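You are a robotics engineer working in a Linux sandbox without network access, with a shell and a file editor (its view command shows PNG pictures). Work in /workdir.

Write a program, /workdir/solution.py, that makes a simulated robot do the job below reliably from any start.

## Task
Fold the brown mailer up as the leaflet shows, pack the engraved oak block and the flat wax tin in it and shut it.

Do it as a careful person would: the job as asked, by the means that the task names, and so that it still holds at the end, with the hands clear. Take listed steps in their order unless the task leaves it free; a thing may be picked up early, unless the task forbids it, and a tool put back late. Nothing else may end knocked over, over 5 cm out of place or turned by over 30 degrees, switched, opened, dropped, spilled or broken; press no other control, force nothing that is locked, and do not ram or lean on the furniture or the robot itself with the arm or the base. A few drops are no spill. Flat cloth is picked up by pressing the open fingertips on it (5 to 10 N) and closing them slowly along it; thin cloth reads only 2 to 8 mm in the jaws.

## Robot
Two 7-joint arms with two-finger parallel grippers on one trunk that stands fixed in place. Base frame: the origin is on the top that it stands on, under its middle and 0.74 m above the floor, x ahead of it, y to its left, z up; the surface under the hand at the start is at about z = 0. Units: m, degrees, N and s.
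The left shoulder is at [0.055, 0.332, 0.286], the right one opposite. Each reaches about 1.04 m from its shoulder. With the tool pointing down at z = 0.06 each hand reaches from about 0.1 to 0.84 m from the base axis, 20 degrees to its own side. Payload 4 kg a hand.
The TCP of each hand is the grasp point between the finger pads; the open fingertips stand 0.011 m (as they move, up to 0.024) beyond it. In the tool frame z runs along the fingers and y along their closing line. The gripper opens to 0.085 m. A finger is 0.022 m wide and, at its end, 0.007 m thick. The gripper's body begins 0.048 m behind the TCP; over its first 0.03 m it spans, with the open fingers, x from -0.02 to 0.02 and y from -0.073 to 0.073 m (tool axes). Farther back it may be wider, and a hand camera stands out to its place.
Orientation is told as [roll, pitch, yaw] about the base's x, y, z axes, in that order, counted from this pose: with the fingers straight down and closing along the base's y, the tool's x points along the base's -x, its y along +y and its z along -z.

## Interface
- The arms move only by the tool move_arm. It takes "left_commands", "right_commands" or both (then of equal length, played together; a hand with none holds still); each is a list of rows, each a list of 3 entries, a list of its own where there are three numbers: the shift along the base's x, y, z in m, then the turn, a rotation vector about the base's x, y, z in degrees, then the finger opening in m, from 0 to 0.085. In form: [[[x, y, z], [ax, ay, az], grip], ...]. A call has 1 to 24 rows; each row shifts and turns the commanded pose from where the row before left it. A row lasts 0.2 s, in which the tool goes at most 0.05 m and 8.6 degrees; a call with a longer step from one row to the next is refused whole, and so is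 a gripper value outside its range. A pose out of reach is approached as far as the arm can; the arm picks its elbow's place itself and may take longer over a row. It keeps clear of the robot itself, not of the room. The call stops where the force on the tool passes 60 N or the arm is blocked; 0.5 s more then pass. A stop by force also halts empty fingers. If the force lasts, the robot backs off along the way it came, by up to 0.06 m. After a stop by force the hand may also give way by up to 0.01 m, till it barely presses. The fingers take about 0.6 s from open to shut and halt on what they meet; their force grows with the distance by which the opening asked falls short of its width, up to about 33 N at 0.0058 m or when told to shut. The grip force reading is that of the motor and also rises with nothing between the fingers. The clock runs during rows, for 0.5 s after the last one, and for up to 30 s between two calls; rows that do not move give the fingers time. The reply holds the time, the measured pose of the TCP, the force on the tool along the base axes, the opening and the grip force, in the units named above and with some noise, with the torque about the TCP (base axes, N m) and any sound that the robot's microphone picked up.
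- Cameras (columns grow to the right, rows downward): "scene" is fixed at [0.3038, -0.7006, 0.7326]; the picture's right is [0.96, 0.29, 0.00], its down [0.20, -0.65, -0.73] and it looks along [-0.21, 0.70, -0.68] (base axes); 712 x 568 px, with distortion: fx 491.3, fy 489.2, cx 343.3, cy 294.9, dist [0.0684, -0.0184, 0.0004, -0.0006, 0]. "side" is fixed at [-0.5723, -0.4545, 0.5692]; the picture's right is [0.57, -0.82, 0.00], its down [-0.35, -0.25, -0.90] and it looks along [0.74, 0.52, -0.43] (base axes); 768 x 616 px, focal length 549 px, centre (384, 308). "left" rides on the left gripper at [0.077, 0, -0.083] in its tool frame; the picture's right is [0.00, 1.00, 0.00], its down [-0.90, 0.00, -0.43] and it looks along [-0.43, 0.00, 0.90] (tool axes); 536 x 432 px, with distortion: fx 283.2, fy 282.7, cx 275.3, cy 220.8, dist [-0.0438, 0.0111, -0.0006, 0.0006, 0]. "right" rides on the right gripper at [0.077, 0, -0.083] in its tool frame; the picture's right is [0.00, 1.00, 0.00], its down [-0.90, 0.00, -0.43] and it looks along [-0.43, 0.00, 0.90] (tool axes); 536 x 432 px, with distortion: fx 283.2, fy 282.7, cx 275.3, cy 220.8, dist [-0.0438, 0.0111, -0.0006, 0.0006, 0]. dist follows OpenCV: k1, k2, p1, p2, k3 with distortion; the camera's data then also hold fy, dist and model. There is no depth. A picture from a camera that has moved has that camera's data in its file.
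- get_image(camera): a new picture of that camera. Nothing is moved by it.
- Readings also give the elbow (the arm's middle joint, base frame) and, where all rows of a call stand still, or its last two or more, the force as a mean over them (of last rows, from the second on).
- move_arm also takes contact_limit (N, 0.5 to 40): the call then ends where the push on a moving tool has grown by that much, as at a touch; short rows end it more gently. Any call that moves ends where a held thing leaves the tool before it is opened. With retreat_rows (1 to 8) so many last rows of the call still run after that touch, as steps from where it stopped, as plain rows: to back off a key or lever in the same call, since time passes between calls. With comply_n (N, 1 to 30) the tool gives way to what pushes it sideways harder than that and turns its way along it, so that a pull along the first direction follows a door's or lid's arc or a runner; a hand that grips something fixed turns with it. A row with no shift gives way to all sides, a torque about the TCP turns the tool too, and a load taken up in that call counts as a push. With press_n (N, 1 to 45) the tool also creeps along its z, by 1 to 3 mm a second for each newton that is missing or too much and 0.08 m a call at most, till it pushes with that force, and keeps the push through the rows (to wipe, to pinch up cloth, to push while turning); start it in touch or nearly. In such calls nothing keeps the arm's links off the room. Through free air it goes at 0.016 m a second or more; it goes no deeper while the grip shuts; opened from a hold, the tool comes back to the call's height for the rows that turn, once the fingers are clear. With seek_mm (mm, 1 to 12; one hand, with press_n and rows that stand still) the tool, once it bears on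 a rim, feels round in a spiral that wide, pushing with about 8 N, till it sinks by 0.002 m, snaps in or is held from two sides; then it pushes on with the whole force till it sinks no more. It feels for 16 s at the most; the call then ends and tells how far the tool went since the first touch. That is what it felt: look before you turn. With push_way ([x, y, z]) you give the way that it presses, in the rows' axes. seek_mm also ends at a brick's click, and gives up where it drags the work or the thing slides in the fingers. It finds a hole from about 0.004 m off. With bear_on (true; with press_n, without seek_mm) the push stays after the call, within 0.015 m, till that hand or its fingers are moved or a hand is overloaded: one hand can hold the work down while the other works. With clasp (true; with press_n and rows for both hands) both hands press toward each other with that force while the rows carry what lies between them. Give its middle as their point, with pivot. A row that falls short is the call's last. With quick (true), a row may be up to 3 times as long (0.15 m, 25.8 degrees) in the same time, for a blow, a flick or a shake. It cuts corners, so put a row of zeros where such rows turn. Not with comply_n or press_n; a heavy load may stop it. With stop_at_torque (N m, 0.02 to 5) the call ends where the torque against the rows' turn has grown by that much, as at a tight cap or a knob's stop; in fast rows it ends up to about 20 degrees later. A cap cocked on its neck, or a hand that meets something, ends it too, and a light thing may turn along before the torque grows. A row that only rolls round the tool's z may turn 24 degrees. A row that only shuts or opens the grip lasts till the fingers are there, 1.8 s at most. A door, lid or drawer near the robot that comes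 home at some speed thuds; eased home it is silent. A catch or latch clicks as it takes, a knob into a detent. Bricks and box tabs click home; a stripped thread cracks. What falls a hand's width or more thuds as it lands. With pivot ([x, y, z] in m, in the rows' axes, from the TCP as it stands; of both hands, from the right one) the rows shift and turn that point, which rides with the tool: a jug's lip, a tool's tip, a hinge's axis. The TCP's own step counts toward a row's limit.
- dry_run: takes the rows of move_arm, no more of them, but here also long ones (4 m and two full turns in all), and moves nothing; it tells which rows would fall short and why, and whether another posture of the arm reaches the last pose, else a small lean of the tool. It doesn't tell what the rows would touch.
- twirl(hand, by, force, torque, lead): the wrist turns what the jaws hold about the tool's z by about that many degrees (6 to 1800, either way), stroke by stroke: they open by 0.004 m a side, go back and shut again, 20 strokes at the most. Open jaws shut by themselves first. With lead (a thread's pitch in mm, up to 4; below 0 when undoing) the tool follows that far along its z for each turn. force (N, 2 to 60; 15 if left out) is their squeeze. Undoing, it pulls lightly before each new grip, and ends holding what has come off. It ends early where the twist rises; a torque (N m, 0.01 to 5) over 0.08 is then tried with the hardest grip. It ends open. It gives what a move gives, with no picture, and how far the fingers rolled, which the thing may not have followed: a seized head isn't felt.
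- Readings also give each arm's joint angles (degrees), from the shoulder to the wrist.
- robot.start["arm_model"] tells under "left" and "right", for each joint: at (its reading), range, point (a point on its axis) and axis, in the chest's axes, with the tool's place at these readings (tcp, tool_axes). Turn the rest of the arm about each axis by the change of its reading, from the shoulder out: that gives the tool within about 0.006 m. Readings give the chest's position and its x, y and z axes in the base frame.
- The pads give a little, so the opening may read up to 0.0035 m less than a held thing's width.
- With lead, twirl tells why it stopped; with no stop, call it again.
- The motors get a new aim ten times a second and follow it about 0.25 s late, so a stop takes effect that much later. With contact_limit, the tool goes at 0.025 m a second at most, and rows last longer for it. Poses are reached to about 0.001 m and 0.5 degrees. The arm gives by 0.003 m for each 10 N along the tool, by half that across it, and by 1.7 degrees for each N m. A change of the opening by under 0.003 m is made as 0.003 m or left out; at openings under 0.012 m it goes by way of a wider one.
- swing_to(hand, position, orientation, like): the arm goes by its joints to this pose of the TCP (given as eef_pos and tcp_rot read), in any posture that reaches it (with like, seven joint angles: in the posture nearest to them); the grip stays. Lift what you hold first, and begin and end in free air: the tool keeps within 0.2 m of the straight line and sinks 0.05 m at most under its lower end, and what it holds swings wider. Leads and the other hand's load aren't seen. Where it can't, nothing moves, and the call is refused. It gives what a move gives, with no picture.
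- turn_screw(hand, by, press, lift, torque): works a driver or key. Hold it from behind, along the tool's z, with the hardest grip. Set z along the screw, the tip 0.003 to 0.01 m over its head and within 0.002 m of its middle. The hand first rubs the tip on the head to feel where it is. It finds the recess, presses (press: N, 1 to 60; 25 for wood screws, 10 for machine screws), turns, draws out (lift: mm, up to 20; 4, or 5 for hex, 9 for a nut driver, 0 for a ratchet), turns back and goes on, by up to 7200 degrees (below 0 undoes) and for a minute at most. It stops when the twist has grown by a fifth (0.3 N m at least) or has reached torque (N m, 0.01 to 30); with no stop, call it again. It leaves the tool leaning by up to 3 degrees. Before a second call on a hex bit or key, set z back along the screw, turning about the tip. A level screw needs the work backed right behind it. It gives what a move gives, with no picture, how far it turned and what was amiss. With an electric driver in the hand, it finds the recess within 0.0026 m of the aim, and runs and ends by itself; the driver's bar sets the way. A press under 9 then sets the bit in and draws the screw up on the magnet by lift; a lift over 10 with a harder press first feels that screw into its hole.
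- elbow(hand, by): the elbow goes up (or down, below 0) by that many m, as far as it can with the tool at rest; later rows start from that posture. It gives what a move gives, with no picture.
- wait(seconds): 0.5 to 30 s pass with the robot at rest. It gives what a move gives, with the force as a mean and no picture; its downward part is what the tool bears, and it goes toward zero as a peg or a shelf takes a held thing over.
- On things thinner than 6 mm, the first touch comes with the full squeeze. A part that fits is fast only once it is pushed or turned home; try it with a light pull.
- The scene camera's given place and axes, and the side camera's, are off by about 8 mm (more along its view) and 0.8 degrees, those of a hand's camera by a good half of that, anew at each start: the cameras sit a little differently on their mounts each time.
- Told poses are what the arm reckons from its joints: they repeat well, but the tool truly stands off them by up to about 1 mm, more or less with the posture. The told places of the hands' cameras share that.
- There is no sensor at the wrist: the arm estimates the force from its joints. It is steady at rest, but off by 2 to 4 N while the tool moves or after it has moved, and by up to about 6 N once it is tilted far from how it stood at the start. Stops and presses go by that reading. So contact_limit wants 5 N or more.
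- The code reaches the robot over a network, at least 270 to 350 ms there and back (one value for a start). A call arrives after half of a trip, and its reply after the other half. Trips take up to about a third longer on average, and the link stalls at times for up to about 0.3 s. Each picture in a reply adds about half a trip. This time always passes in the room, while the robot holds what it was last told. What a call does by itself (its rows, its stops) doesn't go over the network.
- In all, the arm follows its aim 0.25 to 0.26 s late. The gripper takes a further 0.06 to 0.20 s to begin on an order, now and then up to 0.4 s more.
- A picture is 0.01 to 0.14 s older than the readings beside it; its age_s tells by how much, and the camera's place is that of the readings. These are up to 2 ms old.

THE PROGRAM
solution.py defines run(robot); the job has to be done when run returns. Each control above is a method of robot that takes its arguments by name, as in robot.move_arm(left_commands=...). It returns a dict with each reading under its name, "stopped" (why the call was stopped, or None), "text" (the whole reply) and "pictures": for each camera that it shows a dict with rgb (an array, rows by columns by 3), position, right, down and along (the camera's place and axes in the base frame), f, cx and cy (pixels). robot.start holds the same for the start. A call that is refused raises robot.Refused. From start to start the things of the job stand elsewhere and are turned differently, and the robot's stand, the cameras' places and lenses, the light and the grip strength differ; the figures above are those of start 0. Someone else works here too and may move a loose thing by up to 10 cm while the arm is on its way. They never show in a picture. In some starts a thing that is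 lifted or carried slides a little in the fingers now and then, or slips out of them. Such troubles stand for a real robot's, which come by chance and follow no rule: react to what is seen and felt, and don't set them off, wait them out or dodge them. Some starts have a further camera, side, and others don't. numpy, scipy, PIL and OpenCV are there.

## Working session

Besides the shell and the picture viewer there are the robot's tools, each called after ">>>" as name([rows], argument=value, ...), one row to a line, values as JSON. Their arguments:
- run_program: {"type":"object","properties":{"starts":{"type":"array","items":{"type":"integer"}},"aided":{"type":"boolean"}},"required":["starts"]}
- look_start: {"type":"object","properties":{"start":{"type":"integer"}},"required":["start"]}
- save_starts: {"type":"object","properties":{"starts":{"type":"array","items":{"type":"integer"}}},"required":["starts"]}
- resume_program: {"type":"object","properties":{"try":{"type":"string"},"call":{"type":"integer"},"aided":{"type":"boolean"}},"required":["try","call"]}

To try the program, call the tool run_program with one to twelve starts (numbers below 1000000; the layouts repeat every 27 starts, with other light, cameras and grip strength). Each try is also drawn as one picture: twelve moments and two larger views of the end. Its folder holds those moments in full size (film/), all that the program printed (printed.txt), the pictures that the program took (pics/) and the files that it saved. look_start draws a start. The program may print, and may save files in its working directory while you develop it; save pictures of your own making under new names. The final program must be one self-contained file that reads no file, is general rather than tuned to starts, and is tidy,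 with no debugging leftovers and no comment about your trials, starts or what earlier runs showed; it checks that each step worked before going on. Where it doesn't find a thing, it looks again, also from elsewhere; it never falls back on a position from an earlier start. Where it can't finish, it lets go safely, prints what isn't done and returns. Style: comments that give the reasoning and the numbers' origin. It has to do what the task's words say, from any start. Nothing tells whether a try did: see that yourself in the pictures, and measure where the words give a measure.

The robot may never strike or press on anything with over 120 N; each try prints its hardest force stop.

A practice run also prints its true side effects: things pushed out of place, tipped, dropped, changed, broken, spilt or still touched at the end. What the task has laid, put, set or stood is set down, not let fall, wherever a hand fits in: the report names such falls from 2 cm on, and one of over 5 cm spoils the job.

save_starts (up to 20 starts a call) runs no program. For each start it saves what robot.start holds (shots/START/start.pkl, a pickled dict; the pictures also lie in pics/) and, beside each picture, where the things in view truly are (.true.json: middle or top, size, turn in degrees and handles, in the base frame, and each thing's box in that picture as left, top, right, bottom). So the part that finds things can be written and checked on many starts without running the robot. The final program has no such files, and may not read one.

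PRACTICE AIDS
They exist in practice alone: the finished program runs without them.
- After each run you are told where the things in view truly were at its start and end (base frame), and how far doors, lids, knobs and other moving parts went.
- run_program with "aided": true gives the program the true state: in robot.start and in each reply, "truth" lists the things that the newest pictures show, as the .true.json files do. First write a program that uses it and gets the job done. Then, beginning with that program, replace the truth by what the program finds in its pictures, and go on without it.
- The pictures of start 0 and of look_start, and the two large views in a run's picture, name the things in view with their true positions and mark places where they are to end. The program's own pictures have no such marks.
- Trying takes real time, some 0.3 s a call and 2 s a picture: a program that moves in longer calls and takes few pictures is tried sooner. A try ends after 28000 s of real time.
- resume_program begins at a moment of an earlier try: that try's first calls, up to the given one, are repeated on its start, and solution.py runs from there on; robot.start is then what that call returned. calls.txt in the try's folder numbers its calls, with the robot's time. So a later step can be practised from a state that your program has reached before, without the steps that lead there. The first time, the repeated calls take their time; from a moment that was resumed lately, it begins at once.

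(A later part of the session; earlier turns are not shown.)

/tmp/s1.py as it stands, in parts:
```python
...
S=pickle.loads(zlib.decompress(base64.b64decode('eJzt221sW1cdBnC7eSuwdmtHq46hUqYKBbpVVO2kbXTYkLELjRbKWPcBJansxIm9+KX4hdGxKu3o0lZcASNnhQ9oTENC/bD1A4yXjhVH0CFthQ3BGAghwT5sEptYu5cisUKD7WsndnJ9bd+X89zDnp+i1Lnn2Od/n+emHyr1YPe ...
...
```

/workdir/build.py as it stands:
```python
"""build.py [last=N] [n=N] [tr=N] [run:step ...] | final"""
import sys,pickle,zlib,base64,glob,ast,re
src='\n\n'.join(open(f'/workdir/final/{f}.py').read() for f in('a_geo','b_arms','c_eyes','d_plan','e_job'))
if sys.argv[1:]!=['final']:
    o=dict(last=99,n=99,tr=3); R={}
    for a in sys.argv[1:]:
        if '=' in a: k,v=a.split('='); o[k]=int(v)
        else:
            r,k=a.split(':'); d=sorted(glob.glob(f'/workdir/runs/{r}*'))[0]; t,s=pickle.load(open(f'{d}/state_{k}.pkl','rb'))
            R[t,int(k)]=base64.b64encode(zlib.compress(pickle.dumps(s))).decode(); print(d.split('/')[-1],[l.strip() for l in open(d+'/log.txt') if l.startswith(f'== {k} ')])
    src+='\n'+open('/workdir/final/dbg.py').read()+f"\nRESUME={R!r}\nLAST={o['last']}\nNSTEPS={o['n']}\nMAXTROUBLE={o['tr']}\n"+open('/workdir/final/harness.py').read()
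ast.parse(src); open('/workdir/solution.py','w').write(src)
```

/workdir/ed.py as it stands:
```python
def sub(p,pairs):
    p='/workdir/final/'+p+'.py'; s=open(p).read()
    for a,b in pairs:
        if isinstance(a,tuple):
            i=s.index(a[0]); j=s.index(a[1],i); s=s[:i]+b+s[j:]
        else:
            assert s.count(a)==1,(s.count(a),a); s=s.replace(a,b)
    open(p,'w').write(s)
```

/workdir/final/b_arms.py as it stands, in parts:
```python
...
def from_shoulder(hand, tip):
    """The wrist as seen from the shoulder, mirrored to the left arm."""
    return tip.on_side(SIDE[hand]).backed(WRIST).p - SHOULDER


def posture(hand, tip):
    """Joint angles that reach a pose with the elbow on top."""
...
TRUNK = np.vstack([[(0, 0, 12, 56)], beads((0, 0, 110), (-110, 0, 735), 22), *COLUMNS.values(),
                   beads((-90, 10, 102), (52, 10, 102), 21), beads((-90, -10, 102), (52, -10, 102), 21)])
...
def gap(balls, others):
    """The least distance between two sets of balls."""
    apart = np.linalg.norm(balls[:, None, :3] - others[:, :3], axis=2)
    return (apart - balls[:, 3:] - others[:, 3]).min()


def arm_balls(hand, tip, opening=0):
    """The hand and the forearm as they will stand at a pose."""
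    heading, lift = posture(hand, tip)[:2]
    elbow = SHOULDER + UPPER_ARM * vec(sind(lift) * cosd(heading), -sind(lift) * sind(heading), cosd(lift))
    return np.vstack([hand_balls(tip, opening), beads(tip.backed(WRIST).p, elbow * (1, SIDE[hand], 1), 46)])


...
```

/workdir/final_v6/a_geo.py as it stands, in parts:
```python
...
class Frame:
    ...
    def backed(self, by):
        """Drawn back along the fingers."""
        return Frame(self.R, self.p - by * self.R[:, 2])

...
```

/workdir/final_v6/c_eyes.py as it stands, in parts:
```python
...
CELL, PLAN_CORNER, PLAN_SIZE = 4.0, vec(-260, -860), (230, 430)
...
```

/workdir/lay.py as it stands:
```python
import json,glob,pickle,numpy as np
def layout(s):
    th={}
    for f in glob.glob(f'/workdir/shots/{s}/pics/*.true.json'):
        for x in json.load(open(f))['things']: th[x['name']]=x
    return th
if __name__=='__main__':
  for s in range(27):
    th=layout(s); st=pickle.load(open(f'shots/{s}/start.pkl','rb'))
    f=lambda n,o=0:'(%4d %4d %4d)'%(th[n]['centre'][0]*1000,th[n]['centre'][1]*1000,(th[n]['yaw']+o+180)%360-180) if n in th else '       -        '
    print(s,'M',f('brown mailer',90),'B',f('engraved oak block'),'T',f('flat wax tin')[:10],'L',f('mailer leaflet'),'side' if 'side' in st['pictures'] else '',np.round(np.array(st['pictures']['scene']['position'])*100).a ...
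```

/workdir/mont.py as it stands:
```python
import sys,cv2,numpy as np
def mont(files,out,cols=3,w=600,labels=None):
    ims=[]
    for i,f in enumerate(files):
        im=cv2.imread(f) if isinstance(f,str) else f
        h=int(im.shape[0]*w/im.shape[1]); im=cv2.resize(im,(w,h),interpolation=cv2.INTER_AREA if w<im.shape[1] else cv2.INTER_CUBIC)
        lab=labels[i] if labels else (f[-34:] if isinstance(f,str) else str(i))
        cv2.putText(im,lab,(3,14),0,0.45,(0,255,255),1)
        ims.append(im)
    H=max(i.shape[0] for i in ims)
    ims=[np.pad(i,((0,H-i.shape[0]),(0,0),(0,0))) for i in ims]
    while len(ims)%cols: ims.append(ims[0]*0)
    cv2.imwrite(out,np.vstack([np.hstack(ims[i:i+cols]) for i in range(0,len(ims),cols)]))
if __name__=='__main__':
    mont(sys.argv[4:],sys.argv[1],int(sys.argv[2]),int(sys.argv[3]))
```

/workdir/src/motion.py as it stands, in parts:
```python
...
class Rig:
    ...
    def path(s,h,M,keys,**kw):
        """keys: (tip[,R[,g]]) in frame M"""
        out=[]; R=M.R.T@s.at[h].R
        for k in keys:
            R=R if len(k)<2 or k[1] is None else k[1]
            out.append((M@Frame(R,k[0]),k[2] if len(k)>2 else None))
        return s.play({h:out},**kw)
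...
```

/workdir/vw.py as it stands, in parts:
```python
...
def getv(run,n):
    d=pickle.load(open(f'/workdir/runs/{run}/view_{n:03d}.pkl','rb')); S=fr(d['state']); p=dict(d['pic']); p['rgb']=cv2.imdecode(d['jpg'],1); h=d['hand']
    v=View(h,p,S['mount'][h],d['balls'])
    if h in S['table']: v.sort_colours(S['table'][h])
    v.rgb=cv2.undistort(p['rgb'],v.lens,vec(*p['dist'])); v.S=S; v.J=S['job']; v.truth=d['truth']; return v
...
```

```bash
cd /workdir && awk '/^== 3/{p=1} /^== 4/{p=0} p' runs/085_start9/log.txt | cut -c1-220; awk '/^== 10/{p=1} /^== 11/{p=0} p' runs/085_start17/log.txt | cut -c1-220; ls v | head -50; ls pics | head
```

```text
== 3 raise the back wall call 85 t 255.6
 >pinch c85 right [-61.4  25.    5. ] 90
 look rl 0s  c89 t266 (180.1,135.9,16.0) front=77 | err(-1.5,-2.8,0.0) true front=75
 >carry c92 (150.0,130.0,27.0)
 >lift_lid c93
 look l 0s  c96 t292 (150.3,129.4,27.0) front=90 | err(-0.6,-3.8,0.0) true front=90
   call 98 move_arm: stopped in row 4 (left hand): the force on the tool changed by as much as was asked; the commanded pose now li []
!! trouble at call 107 
 look  0s [front=78|front=90] [lid=18|lid=14] c114 t346 (148.6,130.1,26.7) front=78 lid=18 | err(-3.0,-2.6,-0.3) true lid=14 tuck=12
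 >pinch c114 right [-61.4  25.    5. ] 90
 look rl 0s  c118 t357 (148.1,130.3,26.6) front=78 lid=17 | err(-3.0,-2.1,-0.4) true front=75
 >carry c121 (150.0,130.0,27.0)
 look l 1s [back=76 lid=2 tuck=0|back=75 lid=2 tuck=12] c152 t463 (222.0,-49.8,0.0) front=90 back=76 lid=2 | err(0.6,-3.2,0.0) true back=75 lid=2 front=90
== 10 pack the tin call 301 t 815.1
  item tin c305 (274.7,-465.8,-0.1) | true [ 272. -466.   10.] 150.0
   call 307 move_arm: stopped in row 2 (right hand): the force on the tool changed by as much as was asked; the commanded pose now l []
!! trouble at call 307 
 look  0s [lid=-42|lid=-42] c312 t855 (225.5,18.3,0.2) lid=-42 | err(-0.5,1.4,0.2) true lfe=90
  item tin c316 (273.1,-467.3,-1.6) | true [ 272. -466.   10.] 150.0
 look l 0s  c321 t880 (225.7,18.2,0.4) lid=-40 | err(-0.5,1.2,0.4) true 
   call 323 move_arm: stopped in row 21 (right hand): the force on the tool changed by as much as was asked; the commanded pose now  []
a.png
b.png
lay27.py
m.png
mean.npy
```

View /workdir/runs/085_start17/film.png

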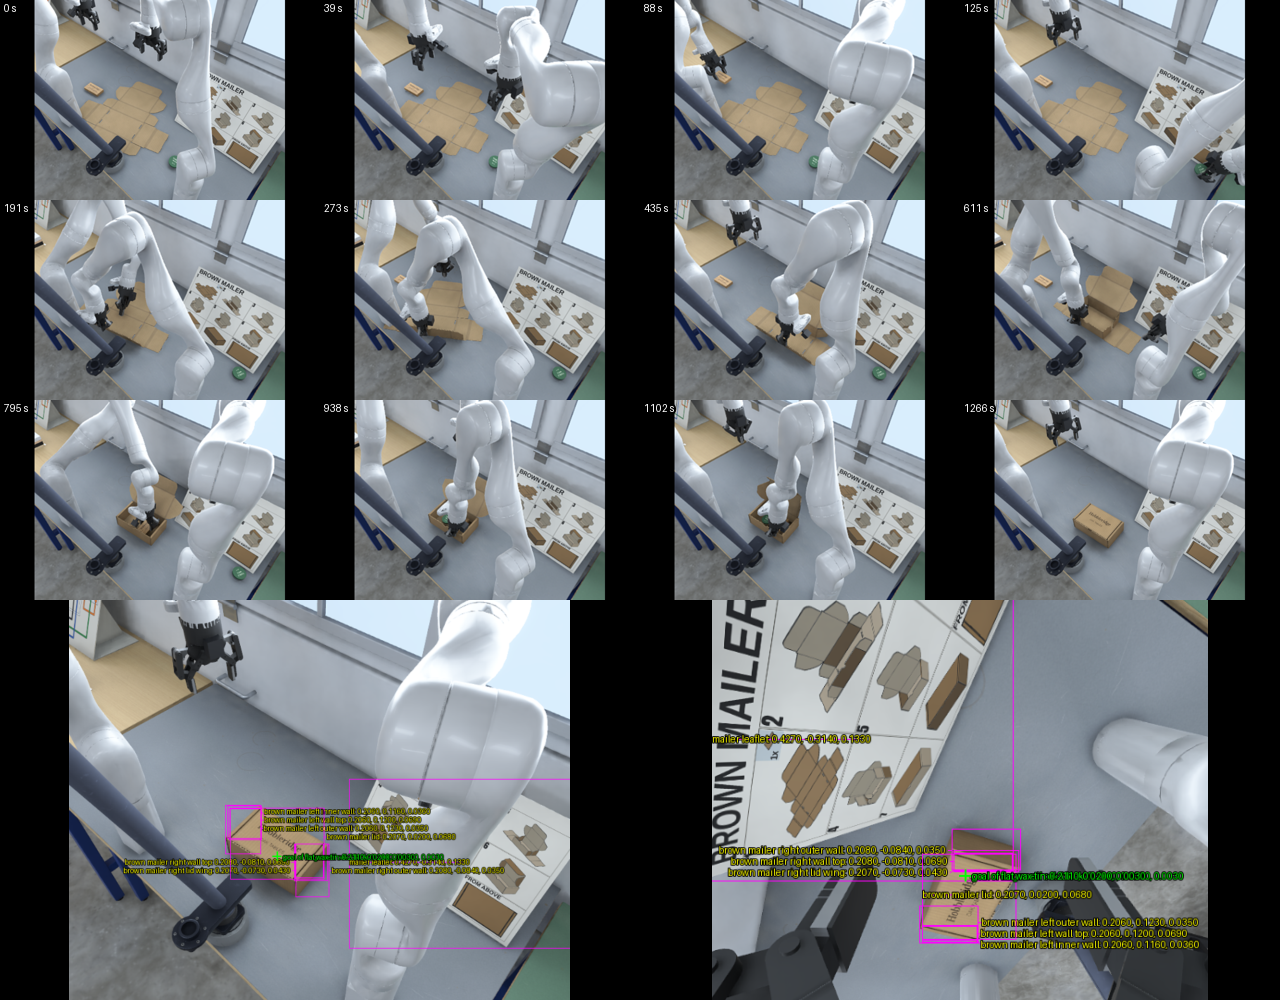

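```bash
cd /workdir && sed -n 300,325p runs/085_start17/calls.txt | tr '\n' ';'; python3 - <<'E'
exec(open('/workdir/vw.py').read())
from mont import mont
ims=[]
for n in (305,316):
    v=getv('085_start17',n); h=v.hand; at=v.S['at'][h]; print(h,at.p,at.yaw,at.R[:,2],posture(h,at),np.linalg.norm(from_shoulder(h,at)),np.linalg.norm(from_shoulder(h,at.backed(-110))),posture(h,at.backed(-110)), gap(arm_balls(h,at.backed(-110),85),TRUNK)); ims.append(v.rgb[...,::-1].copy())
mont(ims,'v/a.png',2,536)
E
```

```text
300 804.0 s move_arm;301 815.1 s swing_to;302 818.5 s swing_to;303 827.8 s swing_to;304 830.9 s swing_to;305 831.2 s get_image;306 832.8 s move_arm;307 835.6 s move_arm;308 840.0 s move_arm;309 843.4 s swing_to;310 854.8 s swing_to;311 855.2 s get_image;312 855.7 s get_image;313 859.5 s swing_to;314 864.9 s swing_to;315 868.1 s swing_to;316 868.5 s get_image;317 870.0 s move_arm;318 872.6 s move_arm;319 874.5 s move_arm;320 880.0 s move_arm;321 880.3 s get_image;322 881.7 s move_arm;323 886.8 s move_arm;324 888.4 s move_arm;325 890.2 s move_arm;right [ 272. -468.  113.] 89.99999999999999 [ 0.  0. -1.] [-33.1   9.4   0.  134.7  -0.   35.9 123.1] 299.8482949759761 258.04844506410024 [-33.1  30.5   0.  142.3  -0.    7.1 123.1] 129.65978231141148
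right [ 274.7 -465.8  113. ] 15.000000000000002 [ 0.  0. -1.] [-32.3   9.5   0.  134.5   0.   36.   47.3] 300.7863381465206 259.1378421141788 [-32.3  30.6   0.  142.1   0.    7.3  47.3] 149.90890433804722
```

View /workdir/v/a.png

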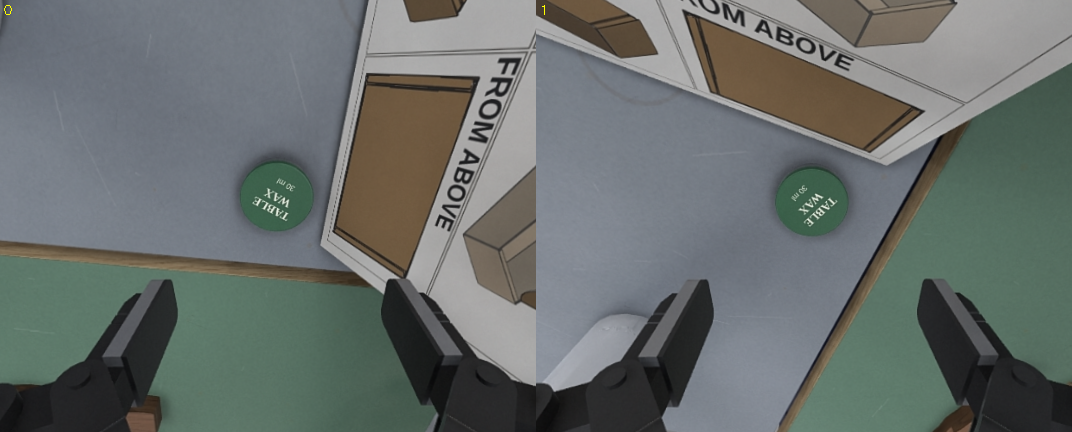

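```bash
cd /workdir && grep -l "not in the fingers" runs/*/printed.txt; for f in $(grep -l "not in the fingers" runs/*/printed.txt); do d=$(dirname $f); echo "## $d"; grep -B7 -A9 '!! trouble' $d/log.txt | grep -E "item|left the tool|!!|==|>park|heard" | cut -c1-200 | head -24; done; grep -h "Trying" runs/07[4-9]*/printed.txt runs/08*/printed.txt | sort | uniq -c
```

```text
runs/069_start13/printed.txt
runs/074_start5/printed.txt
runs/075_start1/printed.txt
runs/076_start10/printed.txt
runs/076_start5/printed.txt
runs/077_start12/printed.txt
## runs/069_start13
== 9 pack the tin call 0 t 771.3
  item tin c4 (310.4,506.2,0.9) | true [314. 508.  10.] 35.0
!! trouble at call 7 
  item tin c30 (288.3,522.3,0.6) | true [290. 525.  10.] 33.0
  item tin c35 (288.7,520.8,0.9) | true [290. 525.  10.] 33.0
!! trouble at call 49 
  item tin c59 (289.4,521.9,-0.2) | true [290. 524.  10.] 33.0
!! trouble at call 73 
## runs/074_start5
== 1 raise the front wall call 17 t 58.7
 >park c17 block
  item block c22 (209.7,-434.8,121.2) | true [ 209. -435.   10.] -59.0
 >park c33 tin
  item tin c38 (84.2,156.2,1.5) | true [ 84. 156.  10.] 90.0
!! trouble at call 41 
   call 42 move_arm: stopped in row 3 (right hand): the held thing left the tool; the commanded pose is now the measured one []
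  item tin c66 (91.6,180.1,1.9) | true [ 91. 180.  10.] 95.0
 >park c66 tin
  item tin c71 (92.7,179.6,-1.7) | true [ 91. 180.  10.] 95.0
## runs/075_start1
== 1 raise the front wall call 17 t 59.4
 >park c17 block
  item block c22 (353.1,368.2,113.0) | true [353. 367.  10.] -67.0
 >park c33 tin
  item tin c38 (256.3,-181.9,-0.1) | true [ 255. -182.   10.] -105.0
!! trouble at call 41 
  item tin c65 (245.1,-267.5,0.2) | true [ 245. -268.   10.] -100.0
 >park c65 tin
  item tin c70 (240.4,-269.9,-0.2) | true [ 245. -268.   10.] -100.0
## runs/076_start10
  item block c17 (191.9,-450.2,170.6) | true [ 194. -449.   10.] -10.0
  item tin c17 (147.5,206.2,0.7) | true [151. 205.  10.] -43.0
== 1 raise the front wall call 17 t 56.9
 >park c17 block
  item block c22 (192.8,-448.9,170.4) | true [ 194. -449.   10.] -10.0
!! trouble at call 24 
 >park c29 block
  item block c33 (175.3,-392.7,167.7) | true [ 177. -393.   10.] -13.0
  item block c38 (175.9,-392.9,167.4) | true [ 177. -393.   10.] -13.0
   call 42 move_arm: stopped in row 16 (right hand): the held thing left the tool; the commanded pose is now the measured one []
!! trouble at call 43 
  item block c66 (198.7,-479.0,136.4) | true [ 199. -478.   10.] -44.0
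 >park c66 block
  item block c71 (197.7,-477.3,136.3) | true [ 199. -478.   10.] -44.0
 >park c82 tin
  item tin c87 (150.7,205.0,1.2) | true [151. 205.  10.] -43.0
   call 91 move_arm: stopped in row 8 (right hand): the held thing left the tool; the commanded pose is now the measured one []
!! trouble at call 93 
  item tin c117 (236.8,166.0,1.9) | true [240. 164.  10.] -41.0
 >park c117 tin
  item tin c122 (238.3,165.1,1.7) | true [240. 164.  10.] -41.0
!! trouble at call 148 
## runs/076_start5
== 0 find the mailer, the block and the tin call 0 t 0.0
  item block c17 (211.2,-435.7,121.2) | true [ 209. -435.   10.] -59.0
  item tin c17 (84.3,156.1,1.3) | true [ 84. 156.  10.] 90.0
== 1 raise the front wall call 17 t 58.7
 >park c17 block
  item block c22 (209.6,-434.9,121.3) | true [ 209. -435.   10.] -59.0
!! trouble at call 25 
  item block c48 (112.4,-450.5,125.5) | true [ 111. -450.   10.] -54.0
 >park c48 block
  item block c53 (111.3,-449.2,125.7) | true [ 111. -450.   10.] -54.0
 >park c64 tin
  item tin c69 (85.8,155.4,1.0) | true [ 84. 156.  10.] 90.0
## runs/077_start12
  item block c306 (275.1,483.8,89.1) | true [272. 483.  10.] 90.0
== 10 pack the tin call 319 t 868.2
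  item tin c323 (271.2,-469.7,0.8) | true [ 270. -468.   10.] -31.0
   call 327 move_arm: stopped in row 12 (right hand): the held thing left the tool; the commanded pose is now the measured one []
!! trouble at call 329 
  item tin c352 (262.2,-314.5,0.7) | true [ 261. -312.   10.] 5.0
  item tin c357 (263.9,-312.2,1.1) | true [ 261. -312.   10.] 5.0
== 11 stand the lid upright call 371 t 1043.2
      1 Trying to crease the back wall: the back wall was not folded all the way.
      1 Trying to crease the back wall: the mailer has moved.
      1 Trying to crease the wings: a wing did not keep its crease.
      3 Trying to crease the wings: a wing is not between the fingers.
      1 Trying to find the mailer, the block and the tin: out of reach.
      1 Trying to fold in the left ears: stopped in row 6 (left hand): the force on the tool passed its limit at 65 N (the readings are from after the stop); the commanded pose is now the measured one.
      1 Trying to fold in the left ears: stopped in row 6 (left hand): the force on the tool passed its limit at 66 N (the readings are from after the stop); the commanded pose is now the measured one.
      1 Trying to fold in the left ears: stopped in row 6 (left hand): the force on the tool passed its limit at 67 N (the readings are from after the stop); the commanded pose is now the measured one.
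      1 Trying to fold in the left ears: stopped in row 6 (left hand): the force on the tool passed its limit at 68 N (the readings are from after the stop); the commanded pose is now the measured one.
      1 Trying to fold in the right ears: swing_to was refused: it found no way there; nothing moved.
      1 Trying to pack the tin: the fingers met something on their way down to the tin.
      1 Trying to pack the tin: the tin is not in the fingers.
      1 Trying to raise the back wall: the lid did not come up.
     10 Trying to raise the front wall: felt no edge.
      2 Trying to raise the front wall: out of reach.
      1 Trying to raise the front wall: stopped in row 4 (right hand): the force on the tool passed its limit at 60 N (the readings are from after the stop); the commanded pose is now the measured one.
      1 Trying to raise the front wall: stopped in row 6 (right hand): the force on the tool passed its limit at 60 N (the readings are from after the stop); the commanded pose is now the measured one.
      2 Trying to raise the front wall: the block is not in the fingers.
      1 Trying to raise the front wall: the fingers met something on their way down to the block.
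      1 Trying to raise the front wall: the front wall did not stay up.
      3 Trying to raise the front wall: the mailer is not to be made out in the pictures.
      3 Trying to raise the front wall: the tin is not in the fingers.
      2 Trying to roll the right wall over: its tabs did not click home.
      9 Trying to roll the right wall over: the mailer is not to be made out in the pictures.
      1 Trying to tuck the lid in: the lid did not stay shut.
```

```bash
cd /workdir && python3 - <<'E'
import sys; sys.path.insert(0,'/workdir')
from ed import sub
sub('d_plan',[("PLAN_CORNER[1] + CELL * column, z, 0)","PLAN_CORNER[1] + CELL * column, z, 10)")])
E
python3 sim.py 2>&1 | tail -50 | cut -c1-200 | sed 's/pr25 pr-45 pl45 pr-45//; s/pr-55 pr-55//'; python3 build.py tr=6
```

```text
0 (201.3,154.9,-9.0) tin>[272. 484.] cage  block>box tin>box  863 cpu6
4 (210.4,180.0,156.0) block>[244. 540.] pr0 pr25  block>box tin>box  896 cpu7
1 (136.4,45.9,3.0) block>[272. 484.] tin>[188. 568.] cage  block>box tin>box  889 cpu7
5 (173.4,-80.4,178.0) block>[ 216. -552.] tin>[ 104. -580.]  block>box tin>box  864 cpu7
6 (115.9,157.1,0.0) tin>[160. 568.] cage  block>box tin>box  861 cpu7
2 (187.8,133.3,7.0) tin>[272. 484.]  block>box tin>box  827 cpu8
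7 (126.4,-115.1,3.0) block>[  20. -580.] cage  block>box tin>None tin>[ 244. -524.] tin>box  906 cpu6
3 (196.0,-142.0,-161.0) block>[ 216. -552.] tin>[  20. -580.]  block>box tin>box  864 cpu6
8 (200.6,117.0,-27.0) block>[244. 512.] tin>[160. 568.] cage  block>box tin>box  894 cpu6
12 (194.6,127.0,-23.0) block>[272. 484.] tin>[160. 568.] cage  block>box tin>box  894 cpu6
9 (169.0,159.2,13.0) tin>[272. 484.] cage  block>box tin>box  864 cpu6
13 (171.0,139.4,-167.0) block>[160. 568.]  block>box tin>box  841 cpu7
10 (204.5,-94.0,153.0) block>[ 188. -552.] tin>[  20. -580.]  block>box tin>box  869 cpu7
14 (142.3,146.2,163.0) block>[272. 484.] pr25 pr25  block>box tin>box  884 cpu7
11 (144.7,-118.9,-15.0) block>[ 216. -552.] cage  block>box tin>None tin>[  20. -580.] tin>box  902 cpu6
15 (207.2,-83.4,-168.0) tin>[  20. -580.]  block>box tin>box  844 cpu6
16 (153.2,132.1,14.0) cage  block>box tin>box  819 cpu5
20 (110.2,161.0,-1.0) tin>[132. 596.] cage  block>box tin>box  862 cpu6
17 (172.8,111.4,8.0) block>[272. 484.] tin>[160. 568.]  block>box tin>box  856 cpu10
21 (120.0,-135.0,177.0) block>[ 216. -552.] tin>[ 104. -580.] pl0 pr25  block>box tin>box  911 cpu8
22 (141.0,120.2,-174.0) block>[160. 568.]  block>box tin>box  841 cpu7
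18 (213.2,86.2,-8.0) block>[272. 484.] tin>[160. 568.]  block>box tin>box  869 cpu12
23 (159.6,144.4,-162.0) block>[160. 568.]  block>box tin>None tin>[272. 484.] tin>box  867 cpu7
24 (176.0,87.2,-13.0) block>[272. 484.] tin>[160. 568.] cage  block>box tin>box  895 cpu6
19 (200.1,126.4,25.0) block>[244. 512.] tin>[132. 596.]  block>box tin>box  858 cpu10
25 (146.5,160.1,-1.0) tin>[272. 568.] cage  block>None block>[132. 596.] block>box tin>box  897 cpu6
26 (191.0,86.0,-16.0) tin>[104. 596.] cage  block>box tin>box  870 cpu6
('crease the back wall', 'l', 'wall') (0, 0, array([259., 214.,  36.])) 27
('fold in the left ears', 'r', 'trunk') (-10, 0, array([124.,  23.,   5.])) 27
('crease the tuck', 'l', 'other') (-7, 0, array([359.,  85., 144.])) 27
('find the mailer, the b', 'l', 'wall') (-70, 12, array([515., 558., 310.])) 5
('raise the front wall', 'r', 'leaf') (-5, 6, array([366.,  36.,  -1.])) 1
('find the mailer, the b', 'r', 'wall') (-7, 18, array([452., -85., 310.])) 1
('fold in the right ears', 'r', 'leaf') (-4, 20, array([ 288., -147.,   18.])) 1
('move the block and the', 'l', 'other') (-8, 24, array([310., 327., 330.])) 1
('move the block and the', 'r', 'other') (-1, 24, array([219., 238., 310.])) 1
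```

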